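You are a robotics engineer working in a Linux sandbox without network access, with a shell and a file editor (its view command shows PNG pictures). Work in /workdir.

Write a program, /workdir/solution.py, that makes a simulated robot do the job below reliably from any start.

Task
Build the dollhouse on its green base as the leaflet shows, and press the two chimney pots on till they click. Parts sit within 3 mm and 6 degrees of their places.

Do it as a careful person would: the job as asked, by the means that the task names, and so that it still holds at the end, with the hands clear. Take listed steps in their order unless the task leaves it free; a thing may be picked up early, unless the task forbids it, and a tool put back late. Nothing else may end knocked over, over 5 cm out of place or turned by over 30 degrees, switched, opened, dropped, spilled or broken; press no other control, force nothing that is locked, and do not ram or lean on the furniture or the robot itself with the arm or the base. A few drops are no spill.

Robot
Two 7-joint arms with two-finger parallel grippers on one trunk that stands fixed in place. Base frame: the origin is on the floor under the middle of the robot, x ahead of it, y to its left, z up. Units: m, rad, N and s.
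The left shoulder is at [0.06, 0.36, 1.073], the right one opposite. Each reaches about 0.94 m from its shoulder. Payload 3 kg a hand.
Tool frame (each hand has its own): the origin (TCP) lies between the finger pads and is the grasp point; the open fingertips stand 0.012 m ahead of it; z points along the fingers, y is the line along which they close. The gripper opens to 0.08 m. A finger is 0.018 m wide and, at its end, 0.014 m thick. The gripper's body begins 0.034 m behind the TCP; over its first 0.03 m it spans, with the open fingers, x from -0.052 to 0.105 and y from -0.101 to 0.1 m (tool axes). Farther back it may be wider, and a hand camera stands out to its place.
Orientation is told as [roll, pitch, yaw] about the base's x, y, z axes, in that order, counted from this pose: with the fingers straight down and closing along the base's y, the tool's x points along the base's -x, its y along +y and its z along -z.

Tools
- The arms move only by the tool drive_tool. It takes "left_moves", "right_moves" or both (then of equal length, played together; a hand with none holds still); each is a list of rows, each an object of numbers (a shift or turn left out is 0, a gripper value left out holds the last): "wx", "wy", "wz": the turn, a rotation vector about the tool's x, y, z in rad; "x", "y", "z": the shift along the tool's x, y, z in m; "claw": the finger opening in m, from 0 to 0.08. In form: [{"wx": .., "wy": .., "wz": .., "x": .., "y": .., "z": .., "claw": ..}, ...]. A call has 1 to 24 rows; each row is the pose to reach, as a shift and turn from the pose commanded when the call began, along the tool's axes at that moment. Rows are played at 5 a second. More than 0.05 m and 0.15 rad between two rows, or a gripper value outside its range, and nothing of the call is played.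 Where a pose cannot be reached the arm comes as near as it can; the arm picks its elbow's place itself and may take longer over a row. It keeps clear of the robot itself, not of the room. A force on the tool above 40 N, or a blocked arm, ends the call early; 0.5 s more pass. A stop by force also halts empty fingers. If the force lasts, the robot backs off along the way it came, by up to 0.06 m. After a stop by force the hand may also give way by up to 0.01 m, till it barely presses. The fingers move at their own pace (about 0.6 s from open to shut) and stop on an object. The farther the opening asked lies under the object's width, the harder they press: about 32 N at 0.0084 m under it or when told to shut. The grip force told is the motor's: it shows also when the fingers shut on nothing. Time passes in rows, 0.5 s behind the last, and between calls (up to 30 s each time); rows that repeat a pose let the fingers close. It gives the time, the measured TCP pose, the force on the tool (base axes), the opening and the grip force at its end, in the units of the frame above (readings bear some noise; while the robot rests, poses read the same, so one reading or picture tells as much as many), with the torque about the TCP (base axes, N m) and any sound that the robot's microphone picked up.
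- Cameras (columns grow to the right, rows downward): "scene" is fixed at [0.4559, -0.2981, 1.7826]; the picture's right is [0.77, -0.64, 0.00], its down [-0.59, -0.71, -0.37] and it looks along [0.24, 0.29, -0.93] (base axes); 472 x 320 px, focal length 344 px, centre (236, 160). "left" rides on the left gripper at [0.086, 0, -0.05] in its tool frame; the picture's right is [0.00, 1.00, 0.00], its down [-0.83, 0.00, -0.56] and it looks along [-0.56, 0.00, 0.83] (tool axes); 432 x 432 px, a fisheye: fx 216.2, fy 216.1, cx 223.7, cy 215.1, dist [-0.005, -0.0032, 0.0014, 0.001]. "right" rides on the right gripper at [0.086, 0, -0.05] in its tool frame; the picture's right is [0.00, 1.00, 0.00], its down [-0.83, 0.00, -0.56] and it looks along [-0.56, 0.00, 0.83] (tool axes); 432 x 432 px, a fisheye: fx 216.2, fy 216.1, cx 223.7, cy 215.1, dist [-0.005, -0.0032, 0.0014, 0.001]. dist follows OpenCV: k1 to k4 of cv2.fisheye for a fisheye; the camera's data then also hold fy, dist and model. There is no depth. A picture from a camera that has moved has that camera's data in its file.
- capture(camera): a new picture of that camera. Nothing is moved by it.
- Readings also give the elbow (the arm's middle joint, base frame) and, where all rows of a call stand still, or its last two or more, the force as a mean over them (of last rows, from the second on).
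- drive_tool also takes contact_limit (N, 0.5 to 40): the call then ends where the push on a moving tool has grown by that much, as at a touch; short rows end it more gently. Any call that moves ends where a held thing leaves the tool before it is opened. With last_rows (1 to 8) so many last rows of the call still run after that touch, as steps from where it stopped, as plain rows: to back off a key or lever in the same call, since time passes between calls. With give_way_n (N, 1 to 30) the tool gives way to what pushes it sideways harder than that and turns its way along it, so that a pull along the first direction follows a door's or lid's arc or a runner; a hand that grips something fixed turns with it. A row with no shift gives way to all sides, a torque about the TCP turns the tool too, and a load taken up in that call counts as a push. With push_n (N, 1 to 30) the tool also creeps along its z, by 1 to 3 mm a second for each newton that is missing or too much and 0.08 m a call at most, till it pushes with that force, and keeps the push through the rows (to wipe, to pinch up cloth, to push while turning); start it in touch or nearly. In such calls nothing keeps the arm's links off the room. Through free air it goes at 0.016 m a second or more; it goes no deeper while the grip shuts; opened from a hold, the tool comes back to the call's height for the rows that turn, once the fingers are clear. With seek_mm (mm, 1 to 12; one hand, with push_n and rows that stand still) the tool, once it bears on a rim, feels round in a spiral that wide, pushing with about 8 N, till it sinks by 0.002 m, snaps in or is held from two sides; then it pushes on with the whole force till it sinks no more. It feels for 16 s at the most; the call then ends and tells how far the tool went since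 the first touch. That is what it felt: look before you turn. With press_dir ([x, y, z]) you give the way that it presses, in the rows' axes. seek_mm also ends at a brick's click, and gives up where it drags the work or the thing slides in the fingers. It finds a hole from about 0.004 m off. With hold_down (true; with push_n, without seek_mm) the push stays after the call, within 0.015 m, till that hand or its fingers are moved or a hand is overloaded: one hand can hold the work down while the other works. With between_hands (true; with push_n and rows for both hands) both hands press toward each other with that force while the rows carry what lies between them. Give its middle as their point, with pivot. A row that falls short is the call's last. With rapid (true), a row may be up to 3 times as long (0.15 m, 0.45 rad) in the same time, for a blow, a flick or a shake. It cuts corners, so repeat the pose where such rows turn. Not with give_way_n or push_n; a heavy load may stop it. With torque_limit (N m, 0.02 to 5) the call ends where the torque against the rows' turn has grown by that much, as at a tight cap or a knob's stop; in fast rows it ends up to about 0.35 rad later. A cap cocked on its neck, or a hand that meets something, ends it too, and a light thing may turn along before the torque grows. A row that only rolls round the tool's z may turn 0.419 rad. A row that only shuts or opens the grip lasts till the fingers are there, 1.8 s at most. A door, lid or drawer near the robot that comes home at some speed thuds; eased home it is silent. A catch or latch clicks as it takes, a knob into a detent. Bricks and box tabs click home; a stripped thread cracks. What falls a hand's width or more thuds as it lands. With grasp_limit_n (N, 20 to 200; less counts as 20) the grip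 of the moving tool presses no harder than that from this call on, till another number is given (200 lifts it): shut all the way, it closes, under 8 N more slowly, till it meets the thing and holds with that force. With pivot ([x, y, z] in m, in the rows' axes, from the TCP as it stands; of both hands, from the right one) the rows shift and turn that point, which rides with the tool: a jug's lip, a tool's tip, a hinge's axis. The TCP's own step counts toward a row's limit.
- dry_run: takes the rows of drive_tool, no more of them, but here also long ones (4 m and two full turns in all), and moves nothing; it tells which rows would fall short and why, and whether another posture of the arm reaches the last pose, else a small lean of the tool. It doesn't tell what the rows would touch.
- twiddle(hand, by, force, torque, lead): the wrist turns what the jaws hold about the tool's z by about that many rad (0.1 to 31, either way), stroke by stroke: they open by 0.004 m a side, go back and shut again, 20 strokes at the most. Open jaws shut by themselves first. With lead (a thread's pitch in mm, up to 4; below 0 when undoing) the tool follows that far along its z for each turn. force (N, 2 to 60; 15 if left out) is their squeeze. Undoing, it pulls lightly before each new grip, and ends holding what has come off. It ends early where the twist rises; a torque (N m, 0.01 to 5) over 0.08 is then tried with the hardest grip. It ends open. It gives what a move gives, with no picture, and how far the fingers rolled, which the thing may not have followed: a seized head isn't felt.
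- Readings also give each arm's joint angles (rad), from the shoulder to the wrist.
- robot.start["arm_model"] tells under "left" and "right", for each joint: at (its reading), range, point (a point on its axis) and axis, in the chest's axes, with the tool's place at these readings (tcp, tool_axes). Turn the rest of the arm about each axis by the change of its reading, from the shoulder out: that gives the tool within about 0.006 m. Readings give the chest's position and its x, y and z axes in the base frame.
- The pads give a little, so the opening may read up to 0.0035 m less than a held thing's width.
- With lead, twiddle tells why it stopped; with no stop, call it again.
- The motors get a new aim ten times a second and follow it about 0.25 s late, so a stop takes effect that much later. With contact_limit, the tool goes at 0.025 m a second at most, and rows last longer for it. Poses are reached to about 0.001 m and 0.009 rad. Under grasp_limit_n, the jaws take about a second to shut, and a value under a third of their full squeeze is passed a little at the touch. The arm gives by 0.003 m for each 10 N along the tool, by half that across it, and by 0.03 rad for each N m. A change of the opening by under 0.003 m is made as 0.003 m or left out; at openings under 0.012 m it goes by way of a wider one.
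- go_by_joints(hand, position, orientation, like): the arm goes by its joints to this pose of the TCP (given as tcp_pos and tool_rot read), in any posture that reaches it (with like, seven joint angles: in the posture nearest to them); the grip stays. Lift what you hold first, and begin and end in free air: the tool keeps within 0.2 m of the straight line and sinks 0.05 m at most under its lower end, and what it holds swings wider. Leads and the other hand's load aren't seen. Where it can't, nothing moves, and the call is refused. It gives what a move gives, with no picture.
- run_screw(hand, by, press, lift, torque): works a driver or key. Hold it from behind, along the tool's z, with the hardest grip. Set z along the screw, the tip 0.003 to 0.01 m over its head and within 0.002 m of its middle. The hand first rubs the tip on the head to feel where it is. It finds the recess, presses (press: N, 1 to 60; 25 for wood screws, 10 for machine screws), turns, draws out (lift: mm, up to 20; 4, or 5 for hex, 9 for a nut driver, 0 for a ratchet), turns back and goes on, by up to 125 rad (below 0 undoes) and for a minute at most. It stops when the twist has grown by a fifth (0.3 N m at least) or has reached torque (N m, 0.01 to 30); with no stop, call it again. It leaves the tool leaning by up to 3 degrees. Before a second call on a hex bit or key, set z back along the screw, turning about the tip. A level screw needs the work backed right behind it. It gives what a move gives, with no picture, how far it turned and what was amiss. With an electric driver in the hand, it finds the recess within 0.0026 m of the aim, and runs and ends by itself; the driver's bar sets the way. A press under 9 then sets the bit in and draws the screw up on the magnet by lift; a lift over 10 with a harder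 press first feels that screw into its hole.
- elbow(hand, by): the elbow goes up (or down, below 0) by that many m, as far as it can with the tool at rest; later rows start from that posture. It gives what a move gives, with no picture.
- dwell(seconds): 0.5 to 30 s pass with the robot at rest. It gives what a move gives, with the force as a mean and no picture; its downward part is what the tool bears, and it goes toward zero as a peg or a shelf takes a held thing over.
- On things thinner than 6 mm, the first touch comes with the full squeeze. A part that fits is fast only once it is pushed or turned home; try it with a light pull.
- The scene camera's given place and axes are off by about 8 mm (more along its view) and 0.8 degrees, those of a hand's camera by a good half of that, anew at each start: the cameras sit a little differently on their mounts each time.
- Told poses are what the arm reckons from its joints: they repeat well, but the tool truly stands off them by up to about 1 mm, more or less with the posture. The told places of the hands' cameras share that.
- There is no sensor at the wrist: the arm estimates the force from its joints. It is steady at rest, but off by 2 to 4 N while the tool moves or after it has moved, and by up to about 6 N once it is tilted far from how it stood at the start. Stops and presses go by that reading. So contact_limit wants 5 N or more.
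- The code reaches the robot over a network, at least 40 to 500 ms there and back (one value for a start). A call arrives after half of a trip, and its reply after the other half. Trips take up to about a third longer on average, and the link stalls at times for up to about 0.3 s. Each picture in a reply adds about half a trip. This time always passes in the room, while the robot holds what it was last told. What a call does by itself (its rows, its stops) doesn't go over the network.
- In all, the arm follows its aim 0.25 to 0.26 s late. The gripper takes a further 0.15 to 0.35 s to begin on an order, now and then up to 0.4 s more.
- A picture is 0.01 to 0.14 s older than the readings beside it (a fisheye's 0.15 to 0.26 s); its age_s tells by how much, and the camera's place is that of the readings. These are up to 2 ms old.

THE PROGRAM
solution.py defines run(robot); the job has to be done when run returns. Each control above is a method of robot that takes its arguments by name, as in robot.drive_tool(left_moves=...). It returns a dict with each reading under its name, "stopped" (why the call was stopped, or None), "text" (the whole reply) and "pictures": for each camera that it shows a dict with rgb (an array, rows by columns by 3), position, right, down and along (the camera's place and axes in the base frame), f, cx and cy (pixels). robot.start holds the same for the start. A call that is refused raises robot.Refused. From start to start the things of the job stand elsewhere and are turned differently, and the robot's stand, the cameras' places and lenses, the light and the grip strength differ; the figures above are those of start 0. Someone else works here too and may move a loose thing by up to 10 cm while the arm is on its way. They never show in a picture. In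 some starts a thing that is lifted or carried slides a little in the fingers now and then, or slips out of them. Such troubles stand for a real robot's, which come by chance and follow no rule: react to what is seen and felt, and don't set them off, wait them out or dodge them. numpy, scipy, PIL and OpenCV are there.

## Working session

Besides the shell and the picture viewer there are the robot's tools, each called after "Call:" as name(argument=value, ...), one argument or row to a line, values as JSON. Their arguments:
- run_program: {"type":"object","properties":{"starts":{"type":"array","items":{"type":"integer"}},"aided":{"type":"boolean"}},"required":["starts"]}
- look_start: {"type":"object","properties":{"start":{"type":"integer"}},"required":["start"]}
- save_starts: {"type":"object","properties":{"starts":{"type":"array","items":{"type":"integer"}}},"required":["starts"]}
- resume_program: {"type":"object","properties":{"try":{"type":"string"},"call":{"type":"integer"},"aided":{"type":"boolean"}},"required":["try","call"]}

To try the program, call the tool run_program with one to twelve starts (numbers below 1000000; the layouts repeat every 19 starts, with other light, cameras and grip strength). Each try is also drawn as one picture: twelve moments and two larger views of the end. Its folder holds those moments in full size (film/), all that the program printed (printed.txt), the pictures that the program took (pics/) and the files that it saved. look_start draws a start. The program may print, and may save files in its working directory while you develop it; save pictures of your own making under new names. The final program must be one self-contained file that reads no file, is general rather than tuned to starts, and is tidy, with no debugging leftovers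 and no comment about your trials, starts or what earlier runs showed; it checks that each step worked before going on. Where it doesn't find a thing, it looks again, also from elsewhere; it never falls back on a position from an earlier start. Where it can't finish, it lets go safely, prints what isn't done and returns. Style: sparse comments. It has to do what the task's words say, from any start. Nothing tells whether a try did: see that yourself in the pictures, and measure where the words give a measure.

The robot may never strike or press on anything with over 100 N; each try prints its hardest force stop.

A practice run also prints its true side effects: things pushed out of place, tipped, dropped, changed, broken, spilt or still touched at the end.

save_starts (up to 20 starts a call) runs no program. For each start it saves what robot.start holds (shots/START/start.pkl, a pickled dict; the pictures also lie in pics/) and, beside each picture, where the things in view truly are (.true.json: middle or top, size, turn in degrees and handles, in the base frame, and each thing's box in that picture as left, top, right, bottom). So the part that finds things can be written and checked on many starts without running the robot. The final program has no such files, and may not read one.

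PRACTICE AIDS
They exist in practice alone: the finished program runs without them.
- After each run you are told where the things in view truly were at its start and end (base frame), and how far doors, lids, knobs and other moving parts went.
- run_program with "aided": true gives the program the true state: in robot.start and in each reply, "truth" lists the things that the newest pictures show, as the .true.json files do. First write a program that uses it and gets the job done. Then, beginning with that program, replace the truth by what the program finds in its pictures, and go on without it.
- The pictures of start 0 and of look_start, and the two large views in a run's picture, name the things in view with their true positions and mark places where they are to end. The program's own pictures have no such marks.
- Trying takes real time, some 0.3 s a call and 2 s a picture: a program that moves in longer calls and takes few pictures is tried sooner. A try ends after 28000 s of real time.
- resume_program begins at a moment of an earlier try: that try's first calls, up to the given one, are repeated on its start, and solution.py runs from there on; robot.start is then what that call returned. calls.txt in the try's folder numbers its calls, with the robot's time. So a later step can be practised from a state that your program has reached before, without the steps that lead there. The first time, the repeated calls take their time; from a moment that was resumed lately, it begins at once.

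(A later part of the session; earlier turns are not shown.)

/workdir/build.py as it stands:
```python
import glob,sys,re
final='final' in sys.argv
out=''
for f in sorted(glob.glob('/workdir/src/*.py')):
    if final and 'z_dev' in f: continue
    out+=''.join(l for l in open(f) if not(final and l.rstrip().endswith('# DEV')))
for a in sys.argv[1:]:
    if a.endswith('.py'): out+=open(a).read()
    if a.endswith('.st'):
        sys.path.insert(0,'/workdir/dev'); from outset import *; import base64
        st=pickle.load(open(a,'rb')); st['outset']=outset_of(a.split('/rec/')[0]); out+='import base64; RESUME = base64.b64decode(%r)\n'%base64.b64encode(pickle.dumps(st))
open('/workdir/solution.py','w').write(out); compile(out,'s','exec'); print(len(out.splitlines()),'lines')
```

```bash
cd /workdir && cat src/a_geometry.py src/b_parts.py src/f_arm.py
```

```text
"""Builds the dollhouse from the leaflet with two arms and their hand cameras."""
import collections
import contextlib
import functools
import itertools

import cv2
import numpy as np
from scipy.spatial import ConvexHull, cKDTree
from scipy.spatial.transform import Rotation

MM = 0.001
UP = np.array([0.0, 0.0, 1.0])
TABLE = 0.72
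FAINT_GROOVE = 0.12
SEATED = (0.002, 0.002, 0.002, 0.02, 0.02, 0.02)
RANDOM = np.random.default_rng(0)
inv = np.linalg.inv
norm = np.linalg.norm


# ---------------------------------------------------------------- geometry

def rot(vector):
    return cv2.Rodrigues(np.array(vector, float))[0]


def rotvec(R):
    return Rotation.from_matrix(R).as_rotvec()


def frame(p=(0, 0, 0), R=np.eye(3)):
    T = np.eye(4)
    T[:3, :3], T[:3, 3] = R, p
    return T


def flat(x, y, z, yaw=0.0):
    return frame((x, y, z), rot(yaw * UP))


def twisted(T, twist):
    return T @ frame(twist[:3], rot(twist[3:]))


def twist_between(A, B):
    D = inv(A) @ B
    return np.r_[D[:3, 3], rotvec(D[:3, :3])]


def shifted(T, by):
    return frame(by) @ T


def near_pose(A, B, shift, turn):
    twist = twist_between(A, B)
    return norm(twist[:3]) < shift and norm(twist[3:]) < turn


def apply(T, points):
    return np.asarray(points) @ T[:3, :3].T + T[:3, 3]


def yaw_of(T):
    return np.arctan2(T[1, 0], T[0, 0])


def wrap(angle):
    return (angle + np.pi) % (2 * np.pi) - np.pi


def unit(v):
    return v / np.maximum(norm(v, axis=-1, keepdims=True), 1e-12)


def filled(profile):
    """A profile with its valleys filled up."""
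    return np.minimum(np.maximum.accumulate(profile), np.maximum.accumulate(profile[::-1])[::-1])


def lattice(*spans, step=6):
    """Points that fill a box given in mm."""
    axes = [np.linspace(low, high, int(np.ceil(abs(high - low) / step)) + 1) for low, high in spans]
    return np.array(list(itertools.product(*axes))) * MM


class Solid:
    """A convex piece of one colour, from corners in mm."""

    def __init__(self, colour, corners):
        self.colour, self.corners = colour, np.array(corners, float) * MM
        faces = ConvexHull(self.corners).equations
        self.planes = faces[np.unique(faces.round(6) + 0.0, axis=0, return_index=True)[1]]

    def edges(self, spacing=2.5 * MM):
        on = abs(self.corners @ self.planes[:, :3].T + self.planes[:, 3]) < 1e-7
        for i, j in itertools.combinations(range(len(self.planes)), 2):
            ends = self.corners[on[:, i] & on[:, j]]
            if len(ends) == 2:
                n = max(1, int(norm(ends[1] - ends[0]) / spacing))
                for k in (np.arange(n) + 0.5) / n:
                    yield np.r_[ends[0] + k * (ends[1] - ends[0]), unit(ends[1] - ends[0]),
                                self.planes[i, :3], self.planes[j, :3]]


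def box(colour, xs, ys, zs):
    return Solid(colour, list(itertools.product(xs, ys, zs)))


def lathe(colour, x, y, profile, sides=12):
    turns = 2 * np.pi * np.arange(sides) / sides
    return Solid(colour, [(x + r * np.cos(t), y + r * np.sin(t), z) for r, z in profile for t in turns])


class Shape:
    """Solids and round holes (x, y, z of the rim, radius; mm), with points along their edges."""

    def __init__(self, solids, holes=()):
        self.solids = solids
        self.colours = np.array([COLOUR[s.colour] for s in solids])
        self.planes = np.vstack([s.planes for s in solids])
        self.first = np.cumsum([0] + [len(s.planes) for s in solids[:-1]])
        self.corners = np.vstack([s.corners for s in solids])
        self.low, self.high = self.corners.min(0), self.corners.max(0)
        self.middle = (self.low + self.high) / 2
        self.radius = norm(self.corners - self.middle, axis=1).max()
        rows = [np.r_[e, k, 0] for k, s in enumerate(solids) for e in s.edges()]
        for (x, y, z, r), t in itertools.product(np.array(holes) * MM, np.arange(8) * np.pi / 4):
            out = np.array([np.cos(t), np.sin(t), 0])
            point = np.array([x, y, z]) + r * out
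            owner = self.depths(point[None] - 1e-4 * UP)[0].argmin()
            rows.append(np.r_[point, np.cross(UP, out), UP, -out, owner, 1])
        rows = np.array(rows)
        self.points, self.tangents, self.face_a, self.face_b = np.split(rows[:, :12], 4, axis=1)
        self.owner, self.is_hole = rows[:, 12].astype(int), rows[:, 13] > 0

    def core(self):
        cloud = RANDOM.uniform(self.low, self.high, (2000, 3))
        return cloud[self.distance(cloud) < 0][:200]

    def depths(self, points):
        return np.maximum.reduceat(points @ self.planes[:, :3].T + self.planes[:, 3], self.first, axis=1)

    def distance(self, points):
        return self.depths(points).min(1)

    def cast(self, origin, rays):
        """Range, solid and face normal of the first hit of each ray."""
        slope = rays @ self.planes[:, :3].T
        slope[slope == 0] = 1e-12
        t = -(self.planes[:, :3] @ origin + self.planes[:, 3]) / slope
        entries = np.where(slope < 0, t, -np.inf)
        enter = np.maximum.reduceat(entries, self.first, axis=1)
        leave = np.minimum.reduceat(np.where(slope > 0, t, np.inf), self.first, axis=1)
        enter = np.where((enter < leave) & (enter > 0), enter, np.inf)
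        reach = enter.min(1)
        return reach, enter.argmin(1), self.planes[(entries == reach[:, None]).argmax(1), :3]


class Body:
    """A shape at a pose, which is relative to the carrier if it has one."""

    def __init__(self, name, shape, local=np.eye(4), carrier=None):
        self.name, self.shape, self.local, self.carrier = name, shape, local, carrier
        self.seated, self.stray, self.lean, self.rest, self.spread = None, False, 0, None, SEATED
        self.failed_holds, self.drags, self.grooves = [], 0, np.full(4, FAINT_GROOVE)

    @property
    def T(self):
        return self.carrier.T @ self.local if self.carrier else self.local

    @T.setter
    def T(self, T):
        self.local = inv(self.carrier.T) @ T if self.carrier else T

    def hand_to(self, carrier):
        T, self.carrier = self.T, carrier
        self.T = T

    def set_loose(self):
        self.hand_to(None)
        self.stray = True

    def rides_on(self, other):
        return self is other or (isinstance(self.carrier, Body) and self.carrier.rides_on(other))

    def distance(self, points):
        return self.shape.distance(apply(inv(self.T), points))


def root_of(body):
    return root_of(body.carrier) if isinstance(body.carrier, Body) else body


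def middle_of(body):
    return apply(body.T, body.shape.middle)


# ---------------------------------------------------------------- the parts, in mm
# x runs along the house's width, y toward its back; z = 0 is the face that a part rests on.

# log(R/G), log(B/G) and log(G) in shade and in light, and the spread of the two ratios
PALETTE = {
    'other': ((0.25, -0.31, 3.7), (0.22, -0.23, 4.7), (0.04, 0.045)),
    'brown': ((0.41, -0.44, 3.0), (0.32, -0.36, 4.25), (0.05, 0.06)),
    'green': ((-0.15, -0.52, 3.8), (-0.19, -0.51, 4.95), (0.06, 0.08)),
    'wood': ((0.27, -0.52, 4.35), (0.19, -0.37, 5.2), (0.04, 0.06)),
    'yellow': ((0.15, -0.48, 3.9), (0.12, -0.43, 5.2), (0.04, 0.09)),
    'blue': ((-0.06, -0.06, 3.7), (-0.21, 0.13, 5.0), (0.07, 0.09)),
    'pink': ((0.50, -0.16, 3.5), (0.38, -0.05, 4.8), (0.05, 0.07)),
    'white': ((0.10, -0.16, 4.55), (0.07, -0.11, 5.35), (0.04, 0.055)),
    'glass': ((-0.06, -0.09, 4.2), (-0.15, -0.03, 5.0), (0.05, 0.05)),
    'red': ((0.94, -0.39, 3.1), (0.85, -0.20, 4.2), (0.10, 0.10)),
    'slate': ((-0.03, -0.01, 3.4), (-0.08, 0.12, 4.8), (0.05, 0.07)),
    'brick': ((0.54, -0.36, 3.7), (0.50, -0.34, 4.6), (0.06, 0.08)),
    'clay': ((0.60, -0.66, 3.7), (0.47, -0.45, 4.7), (0.06, 0.11)),
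}
NAMES = list(PALETTE)
COLOUR = {name: k for k, name in enumerate(NAMES)}
BASE_GREEN = np.array([-0.18, -0.51, 4.75])
SIDES = (-1, 1)


def peg(x, y, z, length):
    return lathe('wood', x, y, [(2.7, z), (2.7, z + length - np.sign(length) * 2.5), (1.4, z + length)], 10)


def prism(colour, half_length, outline):
    return Solid(colour, [(s * half_length, y, z) for s in SIDES for y, z in outline])


def long_wall(left_sill, right_sill):
    spans = [(-95, -66.5, 70), (-66.5, -29.5, left_sill), (-29.5, 29.5, 70), (29.5, 66.5, right_sill), (66.5, 95, 70)]
    return Shape([box('pink', (a, b), (-4, 4), (0, top)) for a, b, top in spans]
                 + [peg(-75, 0, 0, -8), peg(75, 0, 0, -8), peg(0, 0, 70, 7)])


def short_wall(colour, spans):
    return Shape([box(colour, (-4, 4), (a, b), (low, 70)) for a, b, low in spans]
                 + [peg(0, -30, 0, -8), peg(0, 30, 0, -8), peg(0, 0, 70, 7)])


def insert(height, panes, panel=()):
    """A door or window: two flanges on a core, with the panes and panel painted on them."""
    paint = [('glass', (a * s, b * s), zs, 7.6) for a, b, zs in panes for s in SIDES] + list(panel)
    return Shape([box('white', (-22, 22), (5 * s, 7.5 * s), (-4, height)) for s in SIDES]
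                 + [box('white', (-17.6, 17.6), (-5, 5), (0, height))]
                 + [box(colour, xs, (7 * s, y * s), zs) for colour, xs, zs, y in paint for s in SIDES])


WALL_HOLES = [(x, y) for x in (-91, 0, 91) for y in (-34, 26)] + [(-75, 46), (75, 46)]
TOP_HOLES = [(-91, -4), (0, -4), (91, -4), (0, 46)]
BASE = Shape([box('green', (-110, 110), (-65, 65), (0, 18))],
             [(x, y, 18, 3.1) for x, y in WALL_HOLES + [(27, -22), (27, 14)]])
FLOOR = Shape([box('wood', (-100, 12.3), (-54, 54), (0, 9)), box('wood', (42, 100), (-54, 54), (0, 9)),
               box('wood', (12.3, 42), (-54, -17.7), (0, 9)), box('wood', (12.3, 42), (31.8, 54), (0, 9))],
              [(x, y, 9, 3.1) for x, y in WALL_HOLES + TOP_HOLES])
DOOR_WALL, WINDOW_WALL = long_wall(10, 30), long_wall(30, 30)
SIDE_WALL = short_wall('yellow', [(-45, 45, 0)])
INNER_WALL = short_wall('blue', [(-45, -13, 0), (-13, 13, 50), (13, 45, 0)])
BACK_WALLS, WALLS = (DOOR_WALL, WINDOW_WALL), (DOOR_WALL, WINDOW_WALL, SIDE_WALL, INNER_WALL)
WINDOW = insert(40, [(1.5, 18, (0, 16.5)), (1.5, 18, (19.5, 36))])
DOOR = insert(60, [(2, 14, (30.5, 52))], [('red', (-18, 18), (0, 56), 7.55)])
STAIRS = Shape([box('red', (-13, 13), (9 * k - 31.5, 9 * k - 22.5), (0, 9.86 * (k + 1))) for k in range(7)]
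               + [peg(0, -20, 0, -8), peg(0, 16, 0, -8)])
ROOF = Shape([prism('slate', 106, [(0, 47.5), (58.5 * s, 3.3), (56.5 * s, 0.7), (0, 43.4)]) for s in SIDES]
             + [prism('pink', 100, [(-54, 0), (54, 0), (0, 41)]), box('slate', (-30, 30), (-4, 4), (40, 62))]
             + [box('brick', (57 * s, 79 * s), (-11, 11), (35, 57.3)) for s in SIDES]
             + [peg(68 * s, 0, 57.3, 10) for s in SIDES])
POT = Shape([lathe('clay', 0, 0, profile, 20) for profile in
             ([(8.2, 0), (8.2, 8)], [(7.5, 8), (6.5, 21)], [(8.2, 21), (8.2, 24.5)])], [(0, 0, 24.5, 5.1)])
LONG_RACK = Shape([box('brown', (-140, 140), (-85, 69), (-14, 0))])
SHORT_RACK = Shape([box('brown', (-109, 109), (-52, 52), (-14, 0))])
BOARD_REST = Shape([box('brown', (54 * s, 66 * s), (-45, 45), (-18, 0)) for s in SIDES]
                   + [box('brown', (-54, 54), (-10, 10), (-18, -12))])
STAIR_HOLDER = Shape([box('brown', (-23, 23), (-43, 43), (-14, 0))])


def long_axis(shape):
    return np.eye(3)[np.argmax((shape.high - shape.low)[:2])]


def symmetries(shape):
    count = 24 if shape is POT else 1 if shape in (STAIRS, DOOR_WALL, FLOOR) else 2
    return [flat(0, 0, 0, 2 * np.pi * k / count) for k in range(count)]


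# ---------------------------------------------------------------- the arms

class Dropped(Exception):
    pass


def rows_for(start, path, **grip):
    return [dict(zip(('x', 'y', 'z', 'wx', 'wy', 'wz'), twist_between(start, T).tolist()), **grip) for T in path]


class Arm:
    def __init__(self, robot, side):
        self.robot, self.side = robot, side
        self.sign = 1 if side == 'left' else -1
        self.shoulder = np.array([0.06, 0.36 * self.sign, 1.073])
        self.easy_heading = 1.9 if side == 'left' else -1.6
        self.mount_error, self.tint = np.zeros(6), np.zeros(3)
        self.load, self.grasp, self.hold = None, None, Body('hold', None, carrier=self)
        self.clicked = self.short = False
        self.read(robot.start)
        self.easy_joints = self.joints

    def read(self, reply):
        position, angles, force, self.width, self.joints = (
            reply[f'{self.side}_{name}'] for name in ('tcp_pos', 'tool_rot', 'contact_force', 'width', 'joint angles'))
        self.T = frame(position, Rotation.from_euler('xyz', angles).as_matrix() @ DOWN)
        self.force, self.text = np.array(force), reply.get('text', '')
        self.listen(reply)
        trace(self, reply)  # DEV

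    def listen(self, reply):
        sounds = [line for line in reply.get('text', '').splitlines() if line.startswith('heard')]
        self.clicked |= any('snap' in sound or 'click' in sound for sound in sounds)

    def split(self, T):
        """A pose as place, heading and lean."""
        z = T[:3, 2]
        lean = unit(z[:2]) * np.arccos(np.clip(-z[2], -1, 1))
        heading = yaw_of(rot([-lean[1], lean[0], 0]) @ T[:3, :3])
        return np.r_[T[:3, 3], wrap(heading - self.easy_heading) + self.easy_heading, lean]

    def path(self, goals, speed):
        path, a = [], self.split(self.T)
        for b in map(self.split, goals):
            count = np.ceil(max(norm(b[:3] - a[:3]) / (speed / 5), norm(b[3:] - a[3:]) / min(speed, 0.11), 1))
            path += [within_reach(self, frame(c[:3], hand_axes(c[3], c[4:]))) for c in np.linspace(a, b, int(count) + 1)[1:]]
            a = b
        return path

    def can_follow(self, *goals):
        path = self.path(goals, 0.2)
        rows = rows_for(self.T, path[::-(len(path) // 24 + 1)][::-1])
        reply = self.robot.dry_run(**{f'{self.side}_moves': rows})
        note('  dry', self.side, reply['text'][:150])  # DEV
        return 'would fall short' not in reply['text']

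    def move(self, *goals, speed=0.2, claw=None, rest=1, **limits):
        """Goes through the goals in straight lines; False if it was stopped or fell short."""
        path, start, grip = self.path(goals, speed), self.T, {} if claw is None else {'claw': float(claw)}
        path += path[-1:] * rest
        for k in range(0, len(path), 24):
            piece = path[k:k + 24]
            stopped = self.drive(rows_for(start, piece, **grip), **limits)
            start = piece[-1]
            self.short = not stopped and 'out of reach' in self.text and not near_pose(self.T, start, 4 * MM, 0.04)
            if stopped or self.short:
                return False
        return True

    def drive(self, rows, **limits):
        reply = self.robot.drive_tool(**{f'{self.side}_moves': rows}, **limits)
        self.read(reply)
        if self.load and (self.width < self.grip_width - 4 * MM or 'left the tool' in str(reply['stopped'])):
            raise Dropped(self)
        return reply['stopped']

    def creep(self, *goals):
        """Goes slowly till it touches something; a touch counts once it is felt a second time."""
        return any(self.move(*way, speed=0.025, contact_limit=8) for way in (goals, goals[-1:]))

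    def rise(self, by, **options):
        return self.move(shifted(self.T, by * UP), **options)

    def withdraw(self):
        self.move(approach(self.T), shifted(approach(self.T), 0.03 * UP), speed=0.05)

    def set_fingers(self, opening):
        """Gives the reason if the fingers were halted."""
        return self.drive([{'claw': float(opening)}] * 4)

    def let_go(self):
        self.load = None
        if self.set_fingers(self.grasp.opening):
            self.set_fingers(self.grasp.opening)

    def is_wound(self):
        return abs(self.joints[4]) > 2.4 or abs(self.joints[0]) > 2.0

    def unwind(self):
        """Brings the arm back to its usual posture, high above the table."""
        note('  UNWIND', self.joints)  # DEV
        self.rise(np.clip(1.1 - self.T[2, 3], 0.02, 0.15))
        for x, turn in ((0.6, 0), (0.66, 0), (0.55, 0.9), (0.66, -0.9), (0.6, 0)):
            goal = frame((x, 0.28 * self.sign, 1.1), hand_axes(self.easy_heading / 2 + turn))
            if not self.is_wound() and self.move(goal) and not self.is_wound():
                return
            with contextlib.suppress(self.robot.Refused):
                angles = Rotation.from_matrix(goal[:3, :3] @ DOWN).as_euler('xyz')
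                self.read(self.robot.go_by_joints(hand=self.side, position=goal[:3, 3].tolist(),
                                                  orientation=angles.tolist(), like=list(self.easy_joints)))
                note('  BY JOINTS', x, self.joints)  # DEV

    def body(self):
        return Body('hand', hand_shape(self.width), self.T)

    def look(self):
        reply = self.robot.capture(camera=self.side)
        self.listen(reply)
        trace(self, reply)  # DEV
        return View(reply['pictures'][self.side], self, self.body())

    def viewpoint(self, eye, heading, lean=(0, 0)):
        R = hand_axes(heading, lean)
        return frame(eye - R @ MOUNT[:3, 3], R)
```

```bash
cd /workdir && ls runs/030_start1006/rec/*.st runs/030_start1008/rec/*.st; grep -n '####' runs/030_start1006/log.txt | tail -5; grep -n -E '####|DROP|KNOCK|END' runs/030_start1008/log.txt
```

```text
runs/030_start1006/rec/step00.st
runs/030_start1006/rec/step01.st
runs/030_start1006/rec/step02.st
runs/030_start1006/rec/step03.st
runs/030_start1006/rec/step04.st
runs/030_start1006/rec/step05.st
runs/030_start1006/rec/step06.st
runs/030_start1006/rec/step07.st
runs/030_start1006/rec/step08.st
runs/030_start1006/rec/step09.st
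runs/030_start1006/rec/step10.st
runs/030_start1006/rec/step11.st
runs/030_start1006/rec/step12.st
runs/030_start1006/rec/step13.st
runs/030_start1006/rec/step14.st
runs/030_start1006/rec/step15.st
runs/030_start1006/rec/step16.st
runs/030_start1006/rec/step17.st
runs/030_start1008/rec/drop115.st
runs/030_start1008/rec/drop262.st
runs/030_start1008/rec/drop334.st
runs/030_start1008/rec/step00.st
runs/030_start1008/rec/step01.st
runs/030_start1008/rec/step02.st
runs/030_start1008/rec/step03.st
runs/030_start1008/rec/step04.st
runs/030_start1008/rec/step05.st
runs/030_start1008/rec/step06.st
runs/030_start1008/rec/step07.st
runs/030_start1008/rec/step08.st
runs/030_start1008/rec/step09.st
runs/030_start1008/rec/step10.st
runs/030_start1008/rec/step11.st
runs/030_start1008/rec/step12.st
192:  642 c310 v99 #### step 13 cpu 122
213:  692 c337 v108 #### step 14 cpu 132
228:  738 c359 v115 #### step 15 cpu 140
243:  776 c380 v122 #### step 16 cpu 146
257:  849 c411 v131 #### step 17 cpu 155
13:   70 c32 v13 #### step 0 cpu 51
25:  139 c51 v18 #### step 1 cpu 54
36:  177 c69 v23 #### step 2 cpu 56
47:  212 c87 v28 #### step 3 cpu 59
60:  247 c106 v34 #### step 4 cpu 63
67:  264 c114 v36 DROP 16 side wall hand [ 0.714 -0.025  0.918] rest [0.629 0.241 0.769]
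73:  294 c125 v40   KNOCKED door wall
110:  442 c171 v55   KNOCKED door wall
111:  442 c171 v55 #### step 5 cpu 124
124:  489 c191 v61 #### step 6 cpu 127
135:  522 c208 v66 #### step 7 cpu 130
154:  569 c234 v74 #### step 8 cpu 135
167:  609 c254 v80 #### step 9 cpu 139
173:  623 c261 v82 DROP 15 window hand [0.759 0.302 0.792] rest [0.76  0.302 0.745]
201:  704 c289 v91 #### step 10 cpu 166
212:  738 c306 v96 #### step 11 cpu 170
225:  777 c325 v102 #### step 12 cpu 174
232:  796 c333 v104 DROP 19 side wall hand [0.724 0.154 0.992] rest [0.619 0.43  0.769]
468: 1054 c388 v124 END Trouble('no grasp on the side wall is in reach')
```

```bash
cd /workdir && cat src/c_vision.py; cat dev/rec.py; cat dev/outset.py
```

```text
# ---------------------------------------------------------------- seeing

MOUNT = frame((0.086, 0, -0.05), np.array([[0, -0.8274, -0.5617], [1, 0, 0], [0, -0.5617, 0.8274]]))


class View:
    """A hand camera's picture. The arm holds the camera's calibration."""

    def __init__(self, picture, arm, hand=None):
        axes = np.column_stack([picture['right'], picture['down'], picture['along']])
        self.told = frame(picture['position'], Rotation.from_matrix(axes).as_matrix())
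        self.arm, self.hand, self.error = arm, hand, np.zeros(6)
        self.focal = np.array([picture['f'], picture['fy']])
        self.centre = np.array([picture['cx'], picture['cy']])
        self.lens = np.r_[np.array(picture['dist'])[::-1], 1]
        self.rgb, self.maps = picture['rgb'][:, :, :3].astype(np.float32), {}
        red, green, blue = np.moveaxis(np.log(cv2.GaussianBlur(self.rgb, (0, 0), 0.7) + 5), 2, 0)
        self.tones = np.dstack([red - green, blue - green, green])
        self.palm_row = self.project(apply(self.told @ inv(MOUNT), (0.022, 0, -0.034)))[1] - self.centre[1]

    @property
    def T(self):
        return twisted(self.told, self.arm.mount_error + self.error)

    def project(self, points):
        p = apply(inv(self.T), points)
        r = np.hypot(p[..., 0], p[..., 1]) + 1e-12
        angle = np.arctan2(r, p[..., 2])
        bent = angle * np.polyval(self.lens, np.minimum(angle, 1.3) ** 2)
        return self.centre + self.focal * p[..., :2] * (bent / r)[..., None]

    def rays(self, pixels):
        q = (pixels - self.centre) / self.focal
        angle = bent = norm(q, axis=-1) + 1e-12
        for _ in range(3):
            angle = bent / np.polyval(self.lens, angle ** 2)
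        return np.concatenate([q * (np.sin(angle) / bent)[..., None], np.cos(angle)[..., None]], -1) @ self.T[:3, :3].T

    def shows(self, pixels, margin=0):
        """Inside the lens circle and above the gripper's body."""
        u, v = np.moveaxis(pixels - self.centre, -1, 0)
        height, width = self.rgb.shape[:2]
        return ((np.hypot(u, v) < 218 - margin) & (v < self.palm_row - u * u / 750 - margin / 2) & (pixels[..., 1] > margin)
                & (pixels[..., 0] > margin) & (pixels[..., 0] < width - 1 - margin))

    def behind_fingers(self, pixels):
        u, v = np.moveaxis(pixels - self.centre, -1, 0)
        return (v > 45) & (abs(u) > 60)

    def likeness(self, colour):
        shade, light, spread = (np.float32(v) for v in PALETTE[colour])
        tones = self.tones - np.float32(self.arm.tint)
        lit = np.clip((tones[..., 2:] - shade[2]) / (light[2] - shade[2]), 0, 1)
        off = (((tones - shade - lit * (light - shade)) / np.float32([*spread, 0.15])) ** 2).sum(2)
        return 1 / (1 + off / 8) ** 4

    def map(self, colour):
        """How surely each pixel has this colour rather than that of the table or a rack."""
        if 'ground' not in self.maps:
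            self.maps['ground'] = np.maximum(self.likeness('other'), self.likeness('brown'))
        if colour not in self.maps:
            like = self.likeness(colour)
            self.maps[colour] = like / (like + 0.05 + self.maps['ground'] * (COLOUR[colour] > 1))
        return self.maps[colour]

    def has(self, colours, at):
        values = np.zeros(at.shape[:-1], np.float32)
        for k in set(colours):
            values[colours == k] = sample(self.map(NAMES[k]), at[colours == k])
        return values

    def cast(self, rays, bodies):
        """Range, body, solid, colour and normal of what each ray meets first."""
        n, eye = len(rays), self.T[:3, 3]
        reach, which, solid = np.full(n, np.inf), np.full(n, -1), np.full(n, -1)
        colour, normal = np.zeros(n, int), np.zeros((n, 3))
        for k, body in enumerate(list(bodies) + [self.hand] * bool(self.hand)):
            T, shape = body.T, body.shape
            to = apply(T, shape.middle) - eye
            near = np.flatnonzero(norm(to - np.maximum(rays @ to, 0)[:, None] * rays, axis=1) < shape.radius)
            t, s, face = shape.cast(apply(inv(T), eye), rays[near] @ T[:3, :3])
            first = t < reach[near]
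            hit = near[first]
            reach[hit], which[hit], solid[hit] = t[first], k, s[first]
            colour[hit], normal[hit] = shape.colours[s[first]], face[first] @ T[:3, :3].T
        return reach, which, solid, colour, normal


def sample(image, at):
    grid = at.reshape(-1, 2).astype(np.float32)
    count = len(grid)
    grid = np.resize(grid, (count // 1000 + 1, 1000, 2))
    values = cv2.remap(image, grid, None, cv2.INTER_LINEAR, borderMode=cv2.BORDER_REPLICATE)
    return values.reshape(-1, *image.shape[2:])[:count].reshape(at.shape[:-1] + image.shape[2:])


class Edges:
    """The edge points of one body that a view should show, and the colours on both sides."""

    def __init__(self, view, body, world):
        self.view, self.body = view, body
        T, shape, eye = body.T, body.shape, view.T[:3, 3]
        points = apply(T, shape.points)
        tangents, face_a, face_b = (v @ T[:3, :3].T for v in (shape.tangents, shape.face_a, shape.face_b))
        sight = unit(points - eye)
        front_a, front_b = (face_a * sight).sum(1) < 0, (face_b * sight).sum(1) < 0
        crease = front_a & front_b & ((face_a * face_b).sum(1) < 0.6)
        pixels = view.project(points)
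        along = (view.project(points + 1e-4 * tangents) - pixels) / 1e-4
        across = unit(along[:, ::-1] * [1, -1])
        outward = view.project(points + 1e-4 * np.where(shape.is_hole[:, None], face_b, face_a + face_b)) - pixels
        across *= np.sign((across * outward).sum(1) + 1e-12)[:, None]
        usable = np.where(shape.is_hole, (face_a * sight).sum(1) < -0.3, crease | (front_a != front_b))
        k = np.flatnonzero(usable & view.shows(pixels, 5) & (norm(along, axis=1) > 250))
        probes = np.vstack([pixels[k] - 2 * across[k], pixels[k] + 2 * across[k], pixels[k]])
        (_, _, reach), *sides = (np.split(v, 3) for v in view.cast(view.rays(probes), world))
        which, solid, colour, normal = sides
        own = [(which[i] == world.index(body)) & (solid[i] == shape.owner[k]) for i in (0, 1)]
        seam = (colour[0] == colour[1]) & ((normal[0] * normal[1]).sum(1) > 0.8)
        clear = reach > norm(points[k] - eye, axis=1) - 0.7 * MM
        by_hand = (which[0] == len(world)) | (which[1] == len(world))
        good = np.where(shape.is_hole[k], own[0], own[0] & ~seam & (own[1] == crease[k])) & clear & ~by_hand
        k = k[good]
        self.index, self.local, self.across = k, shape.points[k], across[k]
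        self.inside, self.outside, self.is_hole = colour[0][good], colour[1][good], shape.is_hole[k]
        self.weight = np.minimum(norm(along[k], axis=1) * 2.5 * MM / 4, 1.5)

    def scan(self, reach):
        """Finds the likeliest places of each edge point across its edge."""
        view, across = self.view, self.across
        self.origin = view.project(apply(self.body.T, self.local))
        steps = np.arange(-reach - 2.5, reach + 2.6, 0.5)
        line = self.origin[:, None] + steps[:, None] * across[:, None]
        side = (across[:, ::-1] * [1, -1])[:, None] * np.where(self.is_hole, 0.4, 1.2)[:, None, None]
        profile = sum(sample(view.rgb, line + k * side) for k in (-1, 0, 1)) / 3
        change = profile[:, 6:-4] + profile[:, 7:-3] - profile[:, 4:-6] - profile[:, 3:-7]
        slope = norm(change, axis=2)
        strength = slope / (norm(profile[:, 5:-5], axis=2) + 40)
        strength = strength ** 2 / (strength ** 2 + 0.12 ** 2)
        darker = profile[:, 9:-1].sum(2) < 0.9 * profile[:, 1:-9].sum(2)
        strength *= np.where(self.is_hole[:, None], darker, self.plausible(line[:, 1:-9], line[:, 9:-1]))
        strength *= view.shows(line[:, 5:-5], 2)
        left, mid, right = slope[:, :-2], slope[:, 1:-1], slope[:, 2:]
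        peaks = np.where((mid > left) & (mid >= right), strength[:, 1:-1], 0)
        places = steps[6:-6] + 0.25 * np.clip((right - left) / np.maximum(2 * mid - left - right, 1e-6), -1, 1)
        best = np.argsort(-peaks, axis=1)[:, :4]
        self.places, self.odds = np.take_along_axis(places, best, 1), np.take_along_axis(peaks, best, 1)

    def plausible(self, inner, outer):
        has = self.view.has
        beyond = np.where(self.outside[:, None] > 1, has(self.outside, outer), 1 - has(self.inside, outer))
        return (0.12 + 0.88 * has(self.inside, inner)) * (0.3 + 0.7 * beyond)

    def match(self, blur):
        """Each point's way to its edge in px, and the belief in it."""
        self.points = apply(self.body.T, self.local)
        pixels = self.view.project(self.points)
        gaps = self.places - ((pixels - self.origin) * self.across).sum(1)[:, None]
        odds = self.odds * np.exp(-0.5 * (gaps / blur) ** 2)
        total = odds.sum(1) + 1e-9
        return pixels, (odds * gaps).sum(1) / total, total / (total + 0.12)


class Free:
    """A pose to be fitted, with the spread (m, rad; its own axes) that it may have about its guess."""

    def __init__(self, body, spread, guess=None):
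        self.body, self.spread = body, np.array(spread, float)
        self.guess = body.T if guess is None else guess


def fit(views, free, world, blurs=(4, 2, 1), seen=None, calibrate=False):
    """Moves the free bodies till their edges lie on those in the views; gives the edges."""
    seen = seen or [b for b in world if any(b.rides_on(f.body) for f in free)]
    arms = list({id(v.arm): v.arm for v in views}.values()) * calibrate
    loose = views * (len(views) > 1)
    spreads = ([f.spread for f in free] + [[0.006] * 3 + [0.02] * 3] * len(arms)
               + [[0.0004] * 3 + [0.0012] * 3] * len(loose))
    stiffness = 1 / np.concatenate(spreads) ** 2
    for blur in blurs:
        edges = [e for e in (Edges(v, b, world) for v in views for b in seen) if len(e.local)]
        for e in edges:
            e.scan(3 * blur)
        for sharp in (1, 0.85, 0.7, 0.6, 0.6):
            H = np.diag(stiffness)
            g = -stiffness * np.concatenate([twist_between(f.guess, f.body.T) for f in free]
                                            + [a.mount_error for a in arms] + [v.error for v in loose])
            for e in edges:
                pixels, gap, belief = e.match(blur * sharp)
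                pull = np.column_stack([((e.view.project(e.points + 1e-5 * axis) - pixels) * e.across).sum(1)
                                        for axis in np.eye(3)]) / 1e-5

                def lever(T):
                    return np.hstack([pull @ T[:3, :3], np.cross(e.points - T[:3, 3], pull) @ T[:3, :3]])

                J = np.zeros((len(gap), len(spreads), 6))
                movers = [k for k, f in enumerate(free) if e.body.rides_on(f.body)]
                for k in movers:
                    J[:, k] = lever(free[k].body.T)
                if arms:
                    J[:, len(free) + arms.index(e.view.arm)] = -lever(e.view.T)
                if loose:
                    J[:, len(free) + len(arms) + loose.index(e.view)] = -lever(e.view.T)
                J = J.reshape(len(gap), -1)
                weight = belief * e.weight / max(blur, 1) ** 2
                H += J.T @ (J * weight[:, None])
                g += J.T @ (weight * gap)
            steps = iter(np.linalg.solve(H, g).reshape(-1, 6))
            for f in free:
                f.body.T = twisted(f.body.T, next(steps))
            for a in arms:
                a.mount_error = a.mount_error + next(steps)
            for v in loose:
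                v.error = v.error + next(steps)
    return edges


def support(edges, body=None):
    """The share of edge points that lie on a fitting edge in the pictures, and their number."""
    edges = [e for e in edges if body is None or e.body is body]
    count = sum(e.weight.sum() for e in edges)
    return sum(e.match(0.8)[2] @ e.weight for e in edges) / max(count, 1), count


def best_fit(views, free, seeds, world, blurs, seen=None, check=lambda: True):
    """Fits a pose from several beginnings and keeps the best; gives its share of matched edges."""
    results, errors = [], [v.error for v in views]
    for T in seeds:
        free.body.T = free.guess = T
        share, count = support(fit(views, [free], world, blurs, seen))
        results.append((share * check(), count, free.body.T))
        for v, error in zip(views, errors):
            v.error = error
    usual = np.median([count for _, count, _ in results]) + 1
    share, _, free.body.T = max(results, key=lambda r: r[0] * min(r[1] / usual, 1) ** 0.5)
    return share


def top_view(views, colour, z, xs, ys):
    """A colour's mean map on a level plane; what stands at that height is sharp in it."""
    points = np.stack(np.broadcast_arrays(xs[None], ys[:, None], z), -1)
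    total, weights = 0, 1e-3
    for view in views:
        pixels = view.project(points)
        steep = np.maximum(-unit(points - view.T[:3, 3])[..., 2], 0)
        weight = view.shows(pixels) * ~view.behind_fingers(pixels) * steep ** 4
        total, weights = total + weight * sample(view.map(colour), pixels), weights + weight
    return (total / (weights + 0.05)).astype(np.float32)


def candidates(body, layers, views, world, area, count):
    """Poses on the table where the outlines of the body and its riders best match the colours."""
    cell = 2 * MM
    xs, ys = (np.arange(low, high, cell) for low, high in area)
    solids = [(s.colour, apply(inv(body.T) @ b.T, s.corners)) for b in world if b.rides_on(body) for s in b.shape.solids]
    half = int(max(norm(corners[:, :2], axis=1).max() for _, corners in solids) / cell) + 7
    yaws = np.radians(np.arange(0, 360, 4 if body.shape is not POT else 360))
    scores = np.zeros((len(yaws), len(ys), len(xs)), np.float32)
    for colour, z in layers:
        outlines = [corners[corners[:, 2] > z * MM] for c, corners in solids if c == colour]
        outlines = [corners for corners in outlines if len(corners)]
        seen = top_view(views, colour, body.T[2, 3] + z * MM, xs, ys)
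        for score, yaw in zip(scores, yaws if outlines else ()):
            inside = np.zeros((2 * half + 1,) * 2, np.uint8)
            for corners in outlines:
                cells = (corners @ rot(yaw * UP).T)[:, :2] / cell + half
                cv2.fillConvexPoly(inside, cv2.convexHull(np.int32(cells * 16)), 1, shift=4)
            ring = cv2.dilate(inside, cv2.getStructuringElement(cv2.MORPH_ELLIPSE, (11, 11))) - inside
            rim = inside * cv2.dilate(ring, np.ones((9, 9)))
            kernel = (inside / inside.sum() + rim / rim.sum()) / 2 - ring / ring.sum()
            score += cv2.filter2D(seen, -1, kernel, borderType=cv2.BORDER_CONSTANT)
    poses = []
    for _ in range(count):
        k, j, i = np.unravel_index(scores.argmax(), scores.shape)
        poses.append((flat(xs[i], ys[j], body.T[2, 3], yaws[k]), scores[k, j, i] / len(layers)))
        scores[abs(wrap(yaws - yaws[k])) < 1.2, max(j - 9, 0):j + 10, max(i - 9, 0):i + 10] = -1
    return poses


from lib import *
class FR:
    def __init__(s): s.start={k+'_'+n:v for k in('left','right') for n,v in dict(tcp_pos=[0,0,0],tool_rot=[0,0,0],contact_force=[0,0,0],width=0,**{'joint angles':[0]*7}).items()}
trace=lambda *a:None
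import lib; lib.trace=trace
def load(run,n,post=True):
    run=run if '/' in run else '/workdir/runs/'+run
    d=pickle.load(open('%s/rec/%03d.pk'%(run,n),'rb')); st=d['state']; f='%s/rec/%03d.post'%(run,n)
    if post and os.path.exists(f): st=pickle.load(open(f,'rb'))
    b=Builder(FR()); lib._restore(b,st)
    for a in (b.left,b.right):
        a.T,a.width=st['arms'][a.side][2:4]; a.load=next((x for x in b.scene.world if x.carrier is a.hold),None)
    arm=getattr(b,d['side']); v=View(d['pic'],arm,arm.body()); v.name='%d %s'%(n,d['label']); v.truth=d['truth']
    return b,arm,v
def edges_of(b,v,bodies=None):
    E=[e for e in (Edges(v,x,b.scene.world) for x in bodies or b.scene.world if x.shape.solids[0].colour!='brown') if len(e.local)]
    for e in E: e.scan(4)
    return E
if __name__=='__main__':
    run=sys.argv[1]; ims=[]; s=2; crop=(0,0,432,380); raw=False
    for a in sys.argv[2:]:
        if a[0]=='s': s=int(a[1:])
        elif a[0]=='c': crop=eval(a[1:])
        elif a=='raw': raw=not raw
        else:
            b,arm,v=load(run,int(a)); ims.append(draw(v,[] if raw else edges_of(b,v),s,crop))
    save('/workdir/v/a.png',tile(ims,min(len(ims),max(1,1800//ims[0].shape[1]))))
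import pickle,cv2,os
def outset_of(run):
    pics=[]
    while not os.path.exists(run+'/rec/step00.st'): run=open(run+'/origin').read().strip()
    for n in range(28):
        d=pickle.load(open('%s/rec/%03d.pk'%(run,n),'rb'))
        if d['label']!='survey': break
        pics.append((d['side'],{k:(cv2.imencode('.jpg',v[:,:,:3],[1,97])[1] if k=='rgb' else v) for k,v in d['pic'].items()}))
    return pics,pickle.load(open(run+'/rec/step00.st','rb'))
```

```bash
cd /workdir && python build.py runs/030_start1006/rec/step16.st
```

```text
2265 lines
```

Call:
resume_program(
  try="030_start1006",
  call=380,
)

```text
start 1006: the program ran to its end; ended at 1286 s after 177 calls; force stops 0; side effects: none; picture: runs/032_start1006/film.png
truly, at the start (base frame, m): house base middle [0.822, -0.02, 0.729], turned -77.0 degrees; staircase middle [0.835, -0.459, 0.764], turned -82.0 degrees; door wall middle [0.855, 0.285, 0.769], turned -74.0 degrees; toy door middle [0.766, 0.365, 0.756], turned -74.0 degrees; toy window middle [0.785, 0.3, 0.746], turned -74.0 degrees; side wall middle [0.644, 0.424, 0.769], turned -4.0 degrees; inner wall middle [0.641, 0.386, 0.769], turned -4.0 degrees; side wall middle [0.639, 0.348, 0.769], turned -4.0 degrees; house floor middle [0.645, -0.018, 0.742], turned -79.0 degrees; window wall middle [0.903, 0.3, 0.769], turned -74.0 degrees; toy window middle [0.804, 0.235, 0.746], turned -74.0 degrees; toy window middle [0.823, 0.17, 0.746], turned -74.0 degrees; side wall middle [0.637, 0.31, 0.769], turned -4.0 degrees; inner wall middle [0.634, 0.273, 0.769], turned -4.0 degrees; side wall middle [0.632, 0.235, 0.769], turned -4.0 degrees; house floor middle [0.835, -0.265, 0.742], turned -84.0 degrees
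truly, at the end (base frame, m): house base middle [0.789, 0.012, 0.729], turned -91.0 degrees; staircase middle [0.786, -0.015, 0.768], turned -91.0 degrees; door wall middle [0.836, 0.012, 0.773], turned -91.0 degrees; toy window middle [0.837, 0.059, 0.865], turned -91.0 degrees; side wall middle [0.787, 0.103, 0.852], turned -1.0 degrees; inner wall middle [0.785, 0.012, 0.852], turned -1.0 degrees; side wall middle [0.783, -0.079, 0.852], turned -1.0 degrees; house floor middle [0.79, 0.012, 0.812], turned -91.0 degrees; window wall middle [0.836, 0.012, 0.852], turned -91.0 degrees; toy window middle [0.835, -0.036, 0.865], turned -91.0 degrees; side wall middle [0.787, 0.103, 0.773], turned 0.0 degrees; inner wall middle [0.786, 0.012, 0.773], turned 0.0 degrees; side wall middle [0.784, -0.079, 0.773], turned -1.0 degrees; house floor middle [0.789, 0.012, 0.891], turned -91.0 degrees; house roof middle [0.785, 0.013, 0.925], turned -91.0 degrees; chimney pot middle [0.786, 0.081, 0.966], turned 79.0 degrees
The dollhouse is built and both pots have clicked.
```

```bash
cd /workdir && cut -c1-170 runs/032_start1006/log.txt | grep -v -E 'dry|guess' | head -150
```

```text
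  776 c380 v-1 #### step 16 cpu 1
  776 c380 v-1 == chimney pot right lean 25 cost 1.6
  785 c383 v0 see chimney pot 0.86/22 [0.1 0.0 -0.0|-0 -0 -0]
  790 c386 v1 see chimney pot 0.80/57 [-0.6 -0.7 0.1|1 -0 -0]
  792 c387 v1   grip 16.0 [0.8 0.7 -0.2|2 2 1]
  803 c391 v2 see base 0.77/205 [0.1 -0.4 -0.1|-4 1 -1] held 0.77/37 [-0.8 0.5 -0.8|0 -0 0]
  808 c395 v3 see base 0.80/164 [-0.2 -0.1 0.3|-0 0 1] held 0.76/36 [-0.7 0.1 -0.8|-0 -0 -0]
  808 c395 v3   off [-0.4 -0.3 12.9|-5 -1 -6]
  812 c396 v3   height 1.4 [-0.4  1.2  4.3]
  813 c397 v3   TEXT heard: snap
  813 c397 v3   press True [-0.8  0.8  6.4]
  817 c400 v4 see base 0.78/210 [-0.3 -0.4 -0.1|-0 1 -1]
  817 c400 v4   LEANS window wall 0.70/35
  817 c400 v4   check 0.73 [1.2 -0.1 3.2|-5 3 0]
  848 c411 v8   RECHECK 0.75 [0.1 -0.1 0.6|-3 -7 0]
  848 c411 v8 #### step 17 cpu 11
  857 c412 v8 == roof right lean 20 cost 2.7
  862 c414 v9 see base 0.69/337 [1.1 0.2 0.5|2 -1 -1]
  867 c417 v10 see base 0.68/394 [0.0 -0.2 -0.2|-3 -0 3]
  870 c418 v10   grip 59.8 [0.4 0.6 -0.2|6 -1 -4]
  872 c419 v10   LAY DOWN [ 0.834 -0.266  0.798] [ 0.34  0.03 -0.94]
  882 c421 v10   STOP stopped in row 19 (right hand): touch [-1.6 -0.5  1.6]
  907 c433 v14   track roof 0.81 [ 0.834 -0.266  0.771] up [-0.    0.01  1.  ]
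  907 c433 v14    flat 0.81 0.81 0.7 [-0.    0.01  0.  ]
  907 c433 v14 == floor right lean 0 cost 0.0
  941 c435 v15 see base 0.83/354 [-1.1 -0.7 -0.3|-2 1 -4]
  946 c438 v16 see base 0.76/419 [-0.3 0.2 0.3|0 2 1]
  949 c439 v16   grip 35.5 [-0.3 -0.0 -0.9|1 -6 -5]
  950 c440 v16   LAY DOWN [ 0.61  -0.293  0.748] [ 0. -0. -1.]
  960 c442 v16   STOP stopped in row 20 (right hand): touch [-0.3  0.2  0.2]
  961 c443 v16   STOP stopped in row 2 (right hand): touch [-0.3  0.1 -0.6]
  987 c454 v20   track floor 0.84 [ 0.644 -0.264  0.742] up [-0. -0.  1.]
  987 c454 v20    flat 0.84 0.84 0.3 [-0. -0.  0.]
  987 c454 v20   NUDGE window wall right [ 1. -0.  0.] cost 1.9
 1060 c469 v24   near floor 0.67/284 0.69 [-0.1 0.8 0.8|23 -9 -4]
 1060 c469 v24   near window wall 0.68/287 0.68 [0.1 1.5 -0.7|8 -1 -5]
 1060 c469 v24   near inner wall 0.68/266 0.68 [-0.6 0.8 -1.2|2 4 -13]
 1073 c470 v24   UNWIND [-2.162, 0.557, 2.089, 2.543, -0.59, 0.983, -2.19]
 1082 c472 v24   BY JOINTS 0.6 [1.874, -0.866, -1.36, 1.965, -0.846, 1.464, -1.454]
 1089 c474 v24   BY JOINTS 0.66 [-1.0, 1.159, 1.792, 1.705, -1.127, 1.717, -1.41]
 1096 c476 v24 == floor right lean 0 cost 0.0 w36 skew [0. 0. 0.]
 1100 c478 v25 see floor 0.87/259 [-0.6 -0.3 -0.2|-0 -0 -1]
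 1106 c481 v26 see floor 0.81/283 [-0.1 0.0 0.1|-0 -0 1]
 1108 c482 v26   grip 35.5 [0.1 0.0 -0.1|-0 -1 -5]
 1115 c485 v27 see base 0.68/233 [0.3 -0.3 0.0|-3 -3 -5] held 0.81/275 [0.5 0.5 0.0|-2 -0 -0]
 1124 c489 v28 see base 0.79/143 [-0.5 -0.6 -0.8|0 2 3] held 0.77/272 [0.1 0.9 0.1|-2 -0 1]
 1124 c489 v28   off [-0.3 0.5 10.7|4 -5 -3]
 1127 c491 v29 see base 0.81/143 [0.3 0.1 0.1|-0 0 0] held 0.78/275 [0.2 0.5 -0.0|-2 -0 1]
 1127 c491 v29   off [-0.2 -0.3 9.6|-2 -2 5]
 1130 c493 v30 see base 0.82/144 [-0.0 -0.2 0.3|0 -0 0] held 0.79/272 [0.1 0.7 -0.1|-2 0 -1]
 1130 c493 v30   off [-0.1 0.4 9.9|1 5 -4]
 1133 c495 v31 see base 0.82/137 [-0.1 0.1 -0.0|0 0 0] held 0.77/272 [0.1 0.6 -0.1|-1 0 1]
 1133 c495 v31   off [0.3 0.1 10.1|1 -9 -4]
 1136 c496 v31   height 0.0 [1.1 0.6 2.4]
 1140 c499 v32 see base 0.83/356 [0.4 0.7 -0.1|1 -1 2]
 1140 c499 v32   check 0.86 [0.1 -0.0 -0.0|1 -1 0]
 1140 c499 v32 == roof right lean 20 cost 2.7 w60 skew [0. 0. 0.]
 1147 c501 v33 see roof 0.77/304 [0.3 0.3 0.0|0 0 1]
 1151 c504 v34 see roof 0.73/341 [-0.3 -0.1 -0.4|-3 -0 2]
 1153 c505 v34   grip 59.8 [-0.5 -0.8 0.1|5 -2 -0]
 1166 c508 v35 see base 0.78/167 [0.6 -0.1 0.0|1 -1 1] held 0.74/313 [-0.5 0.6 0.2|3 -5 -0]
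 1177 c512 v36 see base 0.85/41 [-0.8 -0.7 0.3|0 0 -3] held 0.76/312 [-0.3 0.5 0.2|3 -5 -1]
 1177 c512 v36   off [0.8 1.1 10.3|-1 2 5]
 1180 c514 v37 see base 0.87/41 [-0.4 -0.2 0.0|0 -0 -2] held 0.76/313 [-0.3 0.7 0.2|3 -5 -0]
 1180 c514 v37   off [0.2 -0.3 10.7|-2 1 -2]
 1183 c515 v37   STOP stopped in row 6 (right hand): touch [-0.7  0.2  0.9]
 1183 c515 v37   height 7.0 [-0.7  0.2  0.9]
 1186 c518 v38 see base 0.86/41 [-0.2 0.0 -0.0|-0 -0 0] held 0.77/313 [-0.5 0.7 0.3|2 -8 -0]
 1186 c518 v38   off [-0.1 -0.8 11.1|-6 4 6]
 1194 c520 v39 see base 0.85/41 [0.5 0.0 0.0|0 -0 1] held 0.74/313 [-0.5 0.7 0.4|4 -9 -2]
 1194 c520 v39   off [-0.8 -0.2 10.5|2 -0 -0]
 1197 c522 v40 see base 0.85/40 [-0.1 0.3 0.0|0 0 -5] held 0.76/313 [-0.5 0.7 0.1|4 -10 -0]
 1197 c522 v40   off [-0.0 0.5 11.9|1 0 4]
 1200 c524 v41 see base 0.85/41 [-0.2 -0.3 0.0|0 -0 7] held 0.75/313 [-0.5 0.7 0.3|5 -11 -2]
 1200 c524 v41   off [0.6 -0.2 10.4|0 0 -1]
 1203 c525 v41   height -0.3 [-0.4  0.5  0. ]
 1207 c528 v42 see base 0.80/346 [0.4 0.4 0.2|3 0 -10]
 1207 c528 v42   check 0.80 [0.0 0.2 0.0|5 1 -1]
 1207 c528 v42 == chimney pot right lean 15 cost 0.7
 1218 c531 v43 see chimney pot 0.85/26 [0.1 0.1 -0.0|-0 0 0]
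 1224 c534 v44 see chimney pot 0.80/57 [-0.2 0.4 -0.3|-0 -0 -0]
 1226 c535 v44   grip 16.0 [0.2 0.5 0.8|0 4 0]
 1238 c539 v45 see base 0.79/356 [-0.2 -0.1 -0.3|-1 -0 1] held 0.74/35 [-0.7 0.6 0.6|-0 -1 -0]
 1243 c543 v46 see base 0.77/330 [0.3 -0.1 0.5|0 -0 1] held 0.70/35 [-0.8 0.8 0.5|-0 -1 -0]
 1243 c543 v46   off [-0.2 0.2 12.9|-4 -5 -6]
 1246 c544 v46   height 1.0 [-0.9  1.3  3.5]
 1248 c545 v46   TEXT heard: snap
 1248 c545 v46   press True [-1.   0.2  6.6]
 1252 c548 v47 see base 0.80/378 [-0.0 -0.3 -0.6|-1 1 -1]
 1252 c548 v47   check 0.78 [1.3 -0.3 2.1|-4 -2 0]
 1258 c549 v47   UNWIND [-2.154, 0.565, 2.077, 2.541, -0.599, 0.986, -2.189]
 1267 c551 v47   BY JOINTS 0.6 [2.047, -1.337, -1.183, 1.92, -1.208, 1.84, -1.419]
 1268 c552 v47   BY JOINTS 0.66 [2.169, -1.246, -1.293, 1.695, -1.203, 1.792, -1.531]
 1270 c553 v47   BY JOINTS 0.55 [1.923, -1.323, -1.141, 2.086, -1.131, 1.803, -2.271]
 1280 c555 v47   BY JOINTS 0.66 [-1.0, 0.469, 1.33, 1.772, -0.478, 1.285, -0.99]
```

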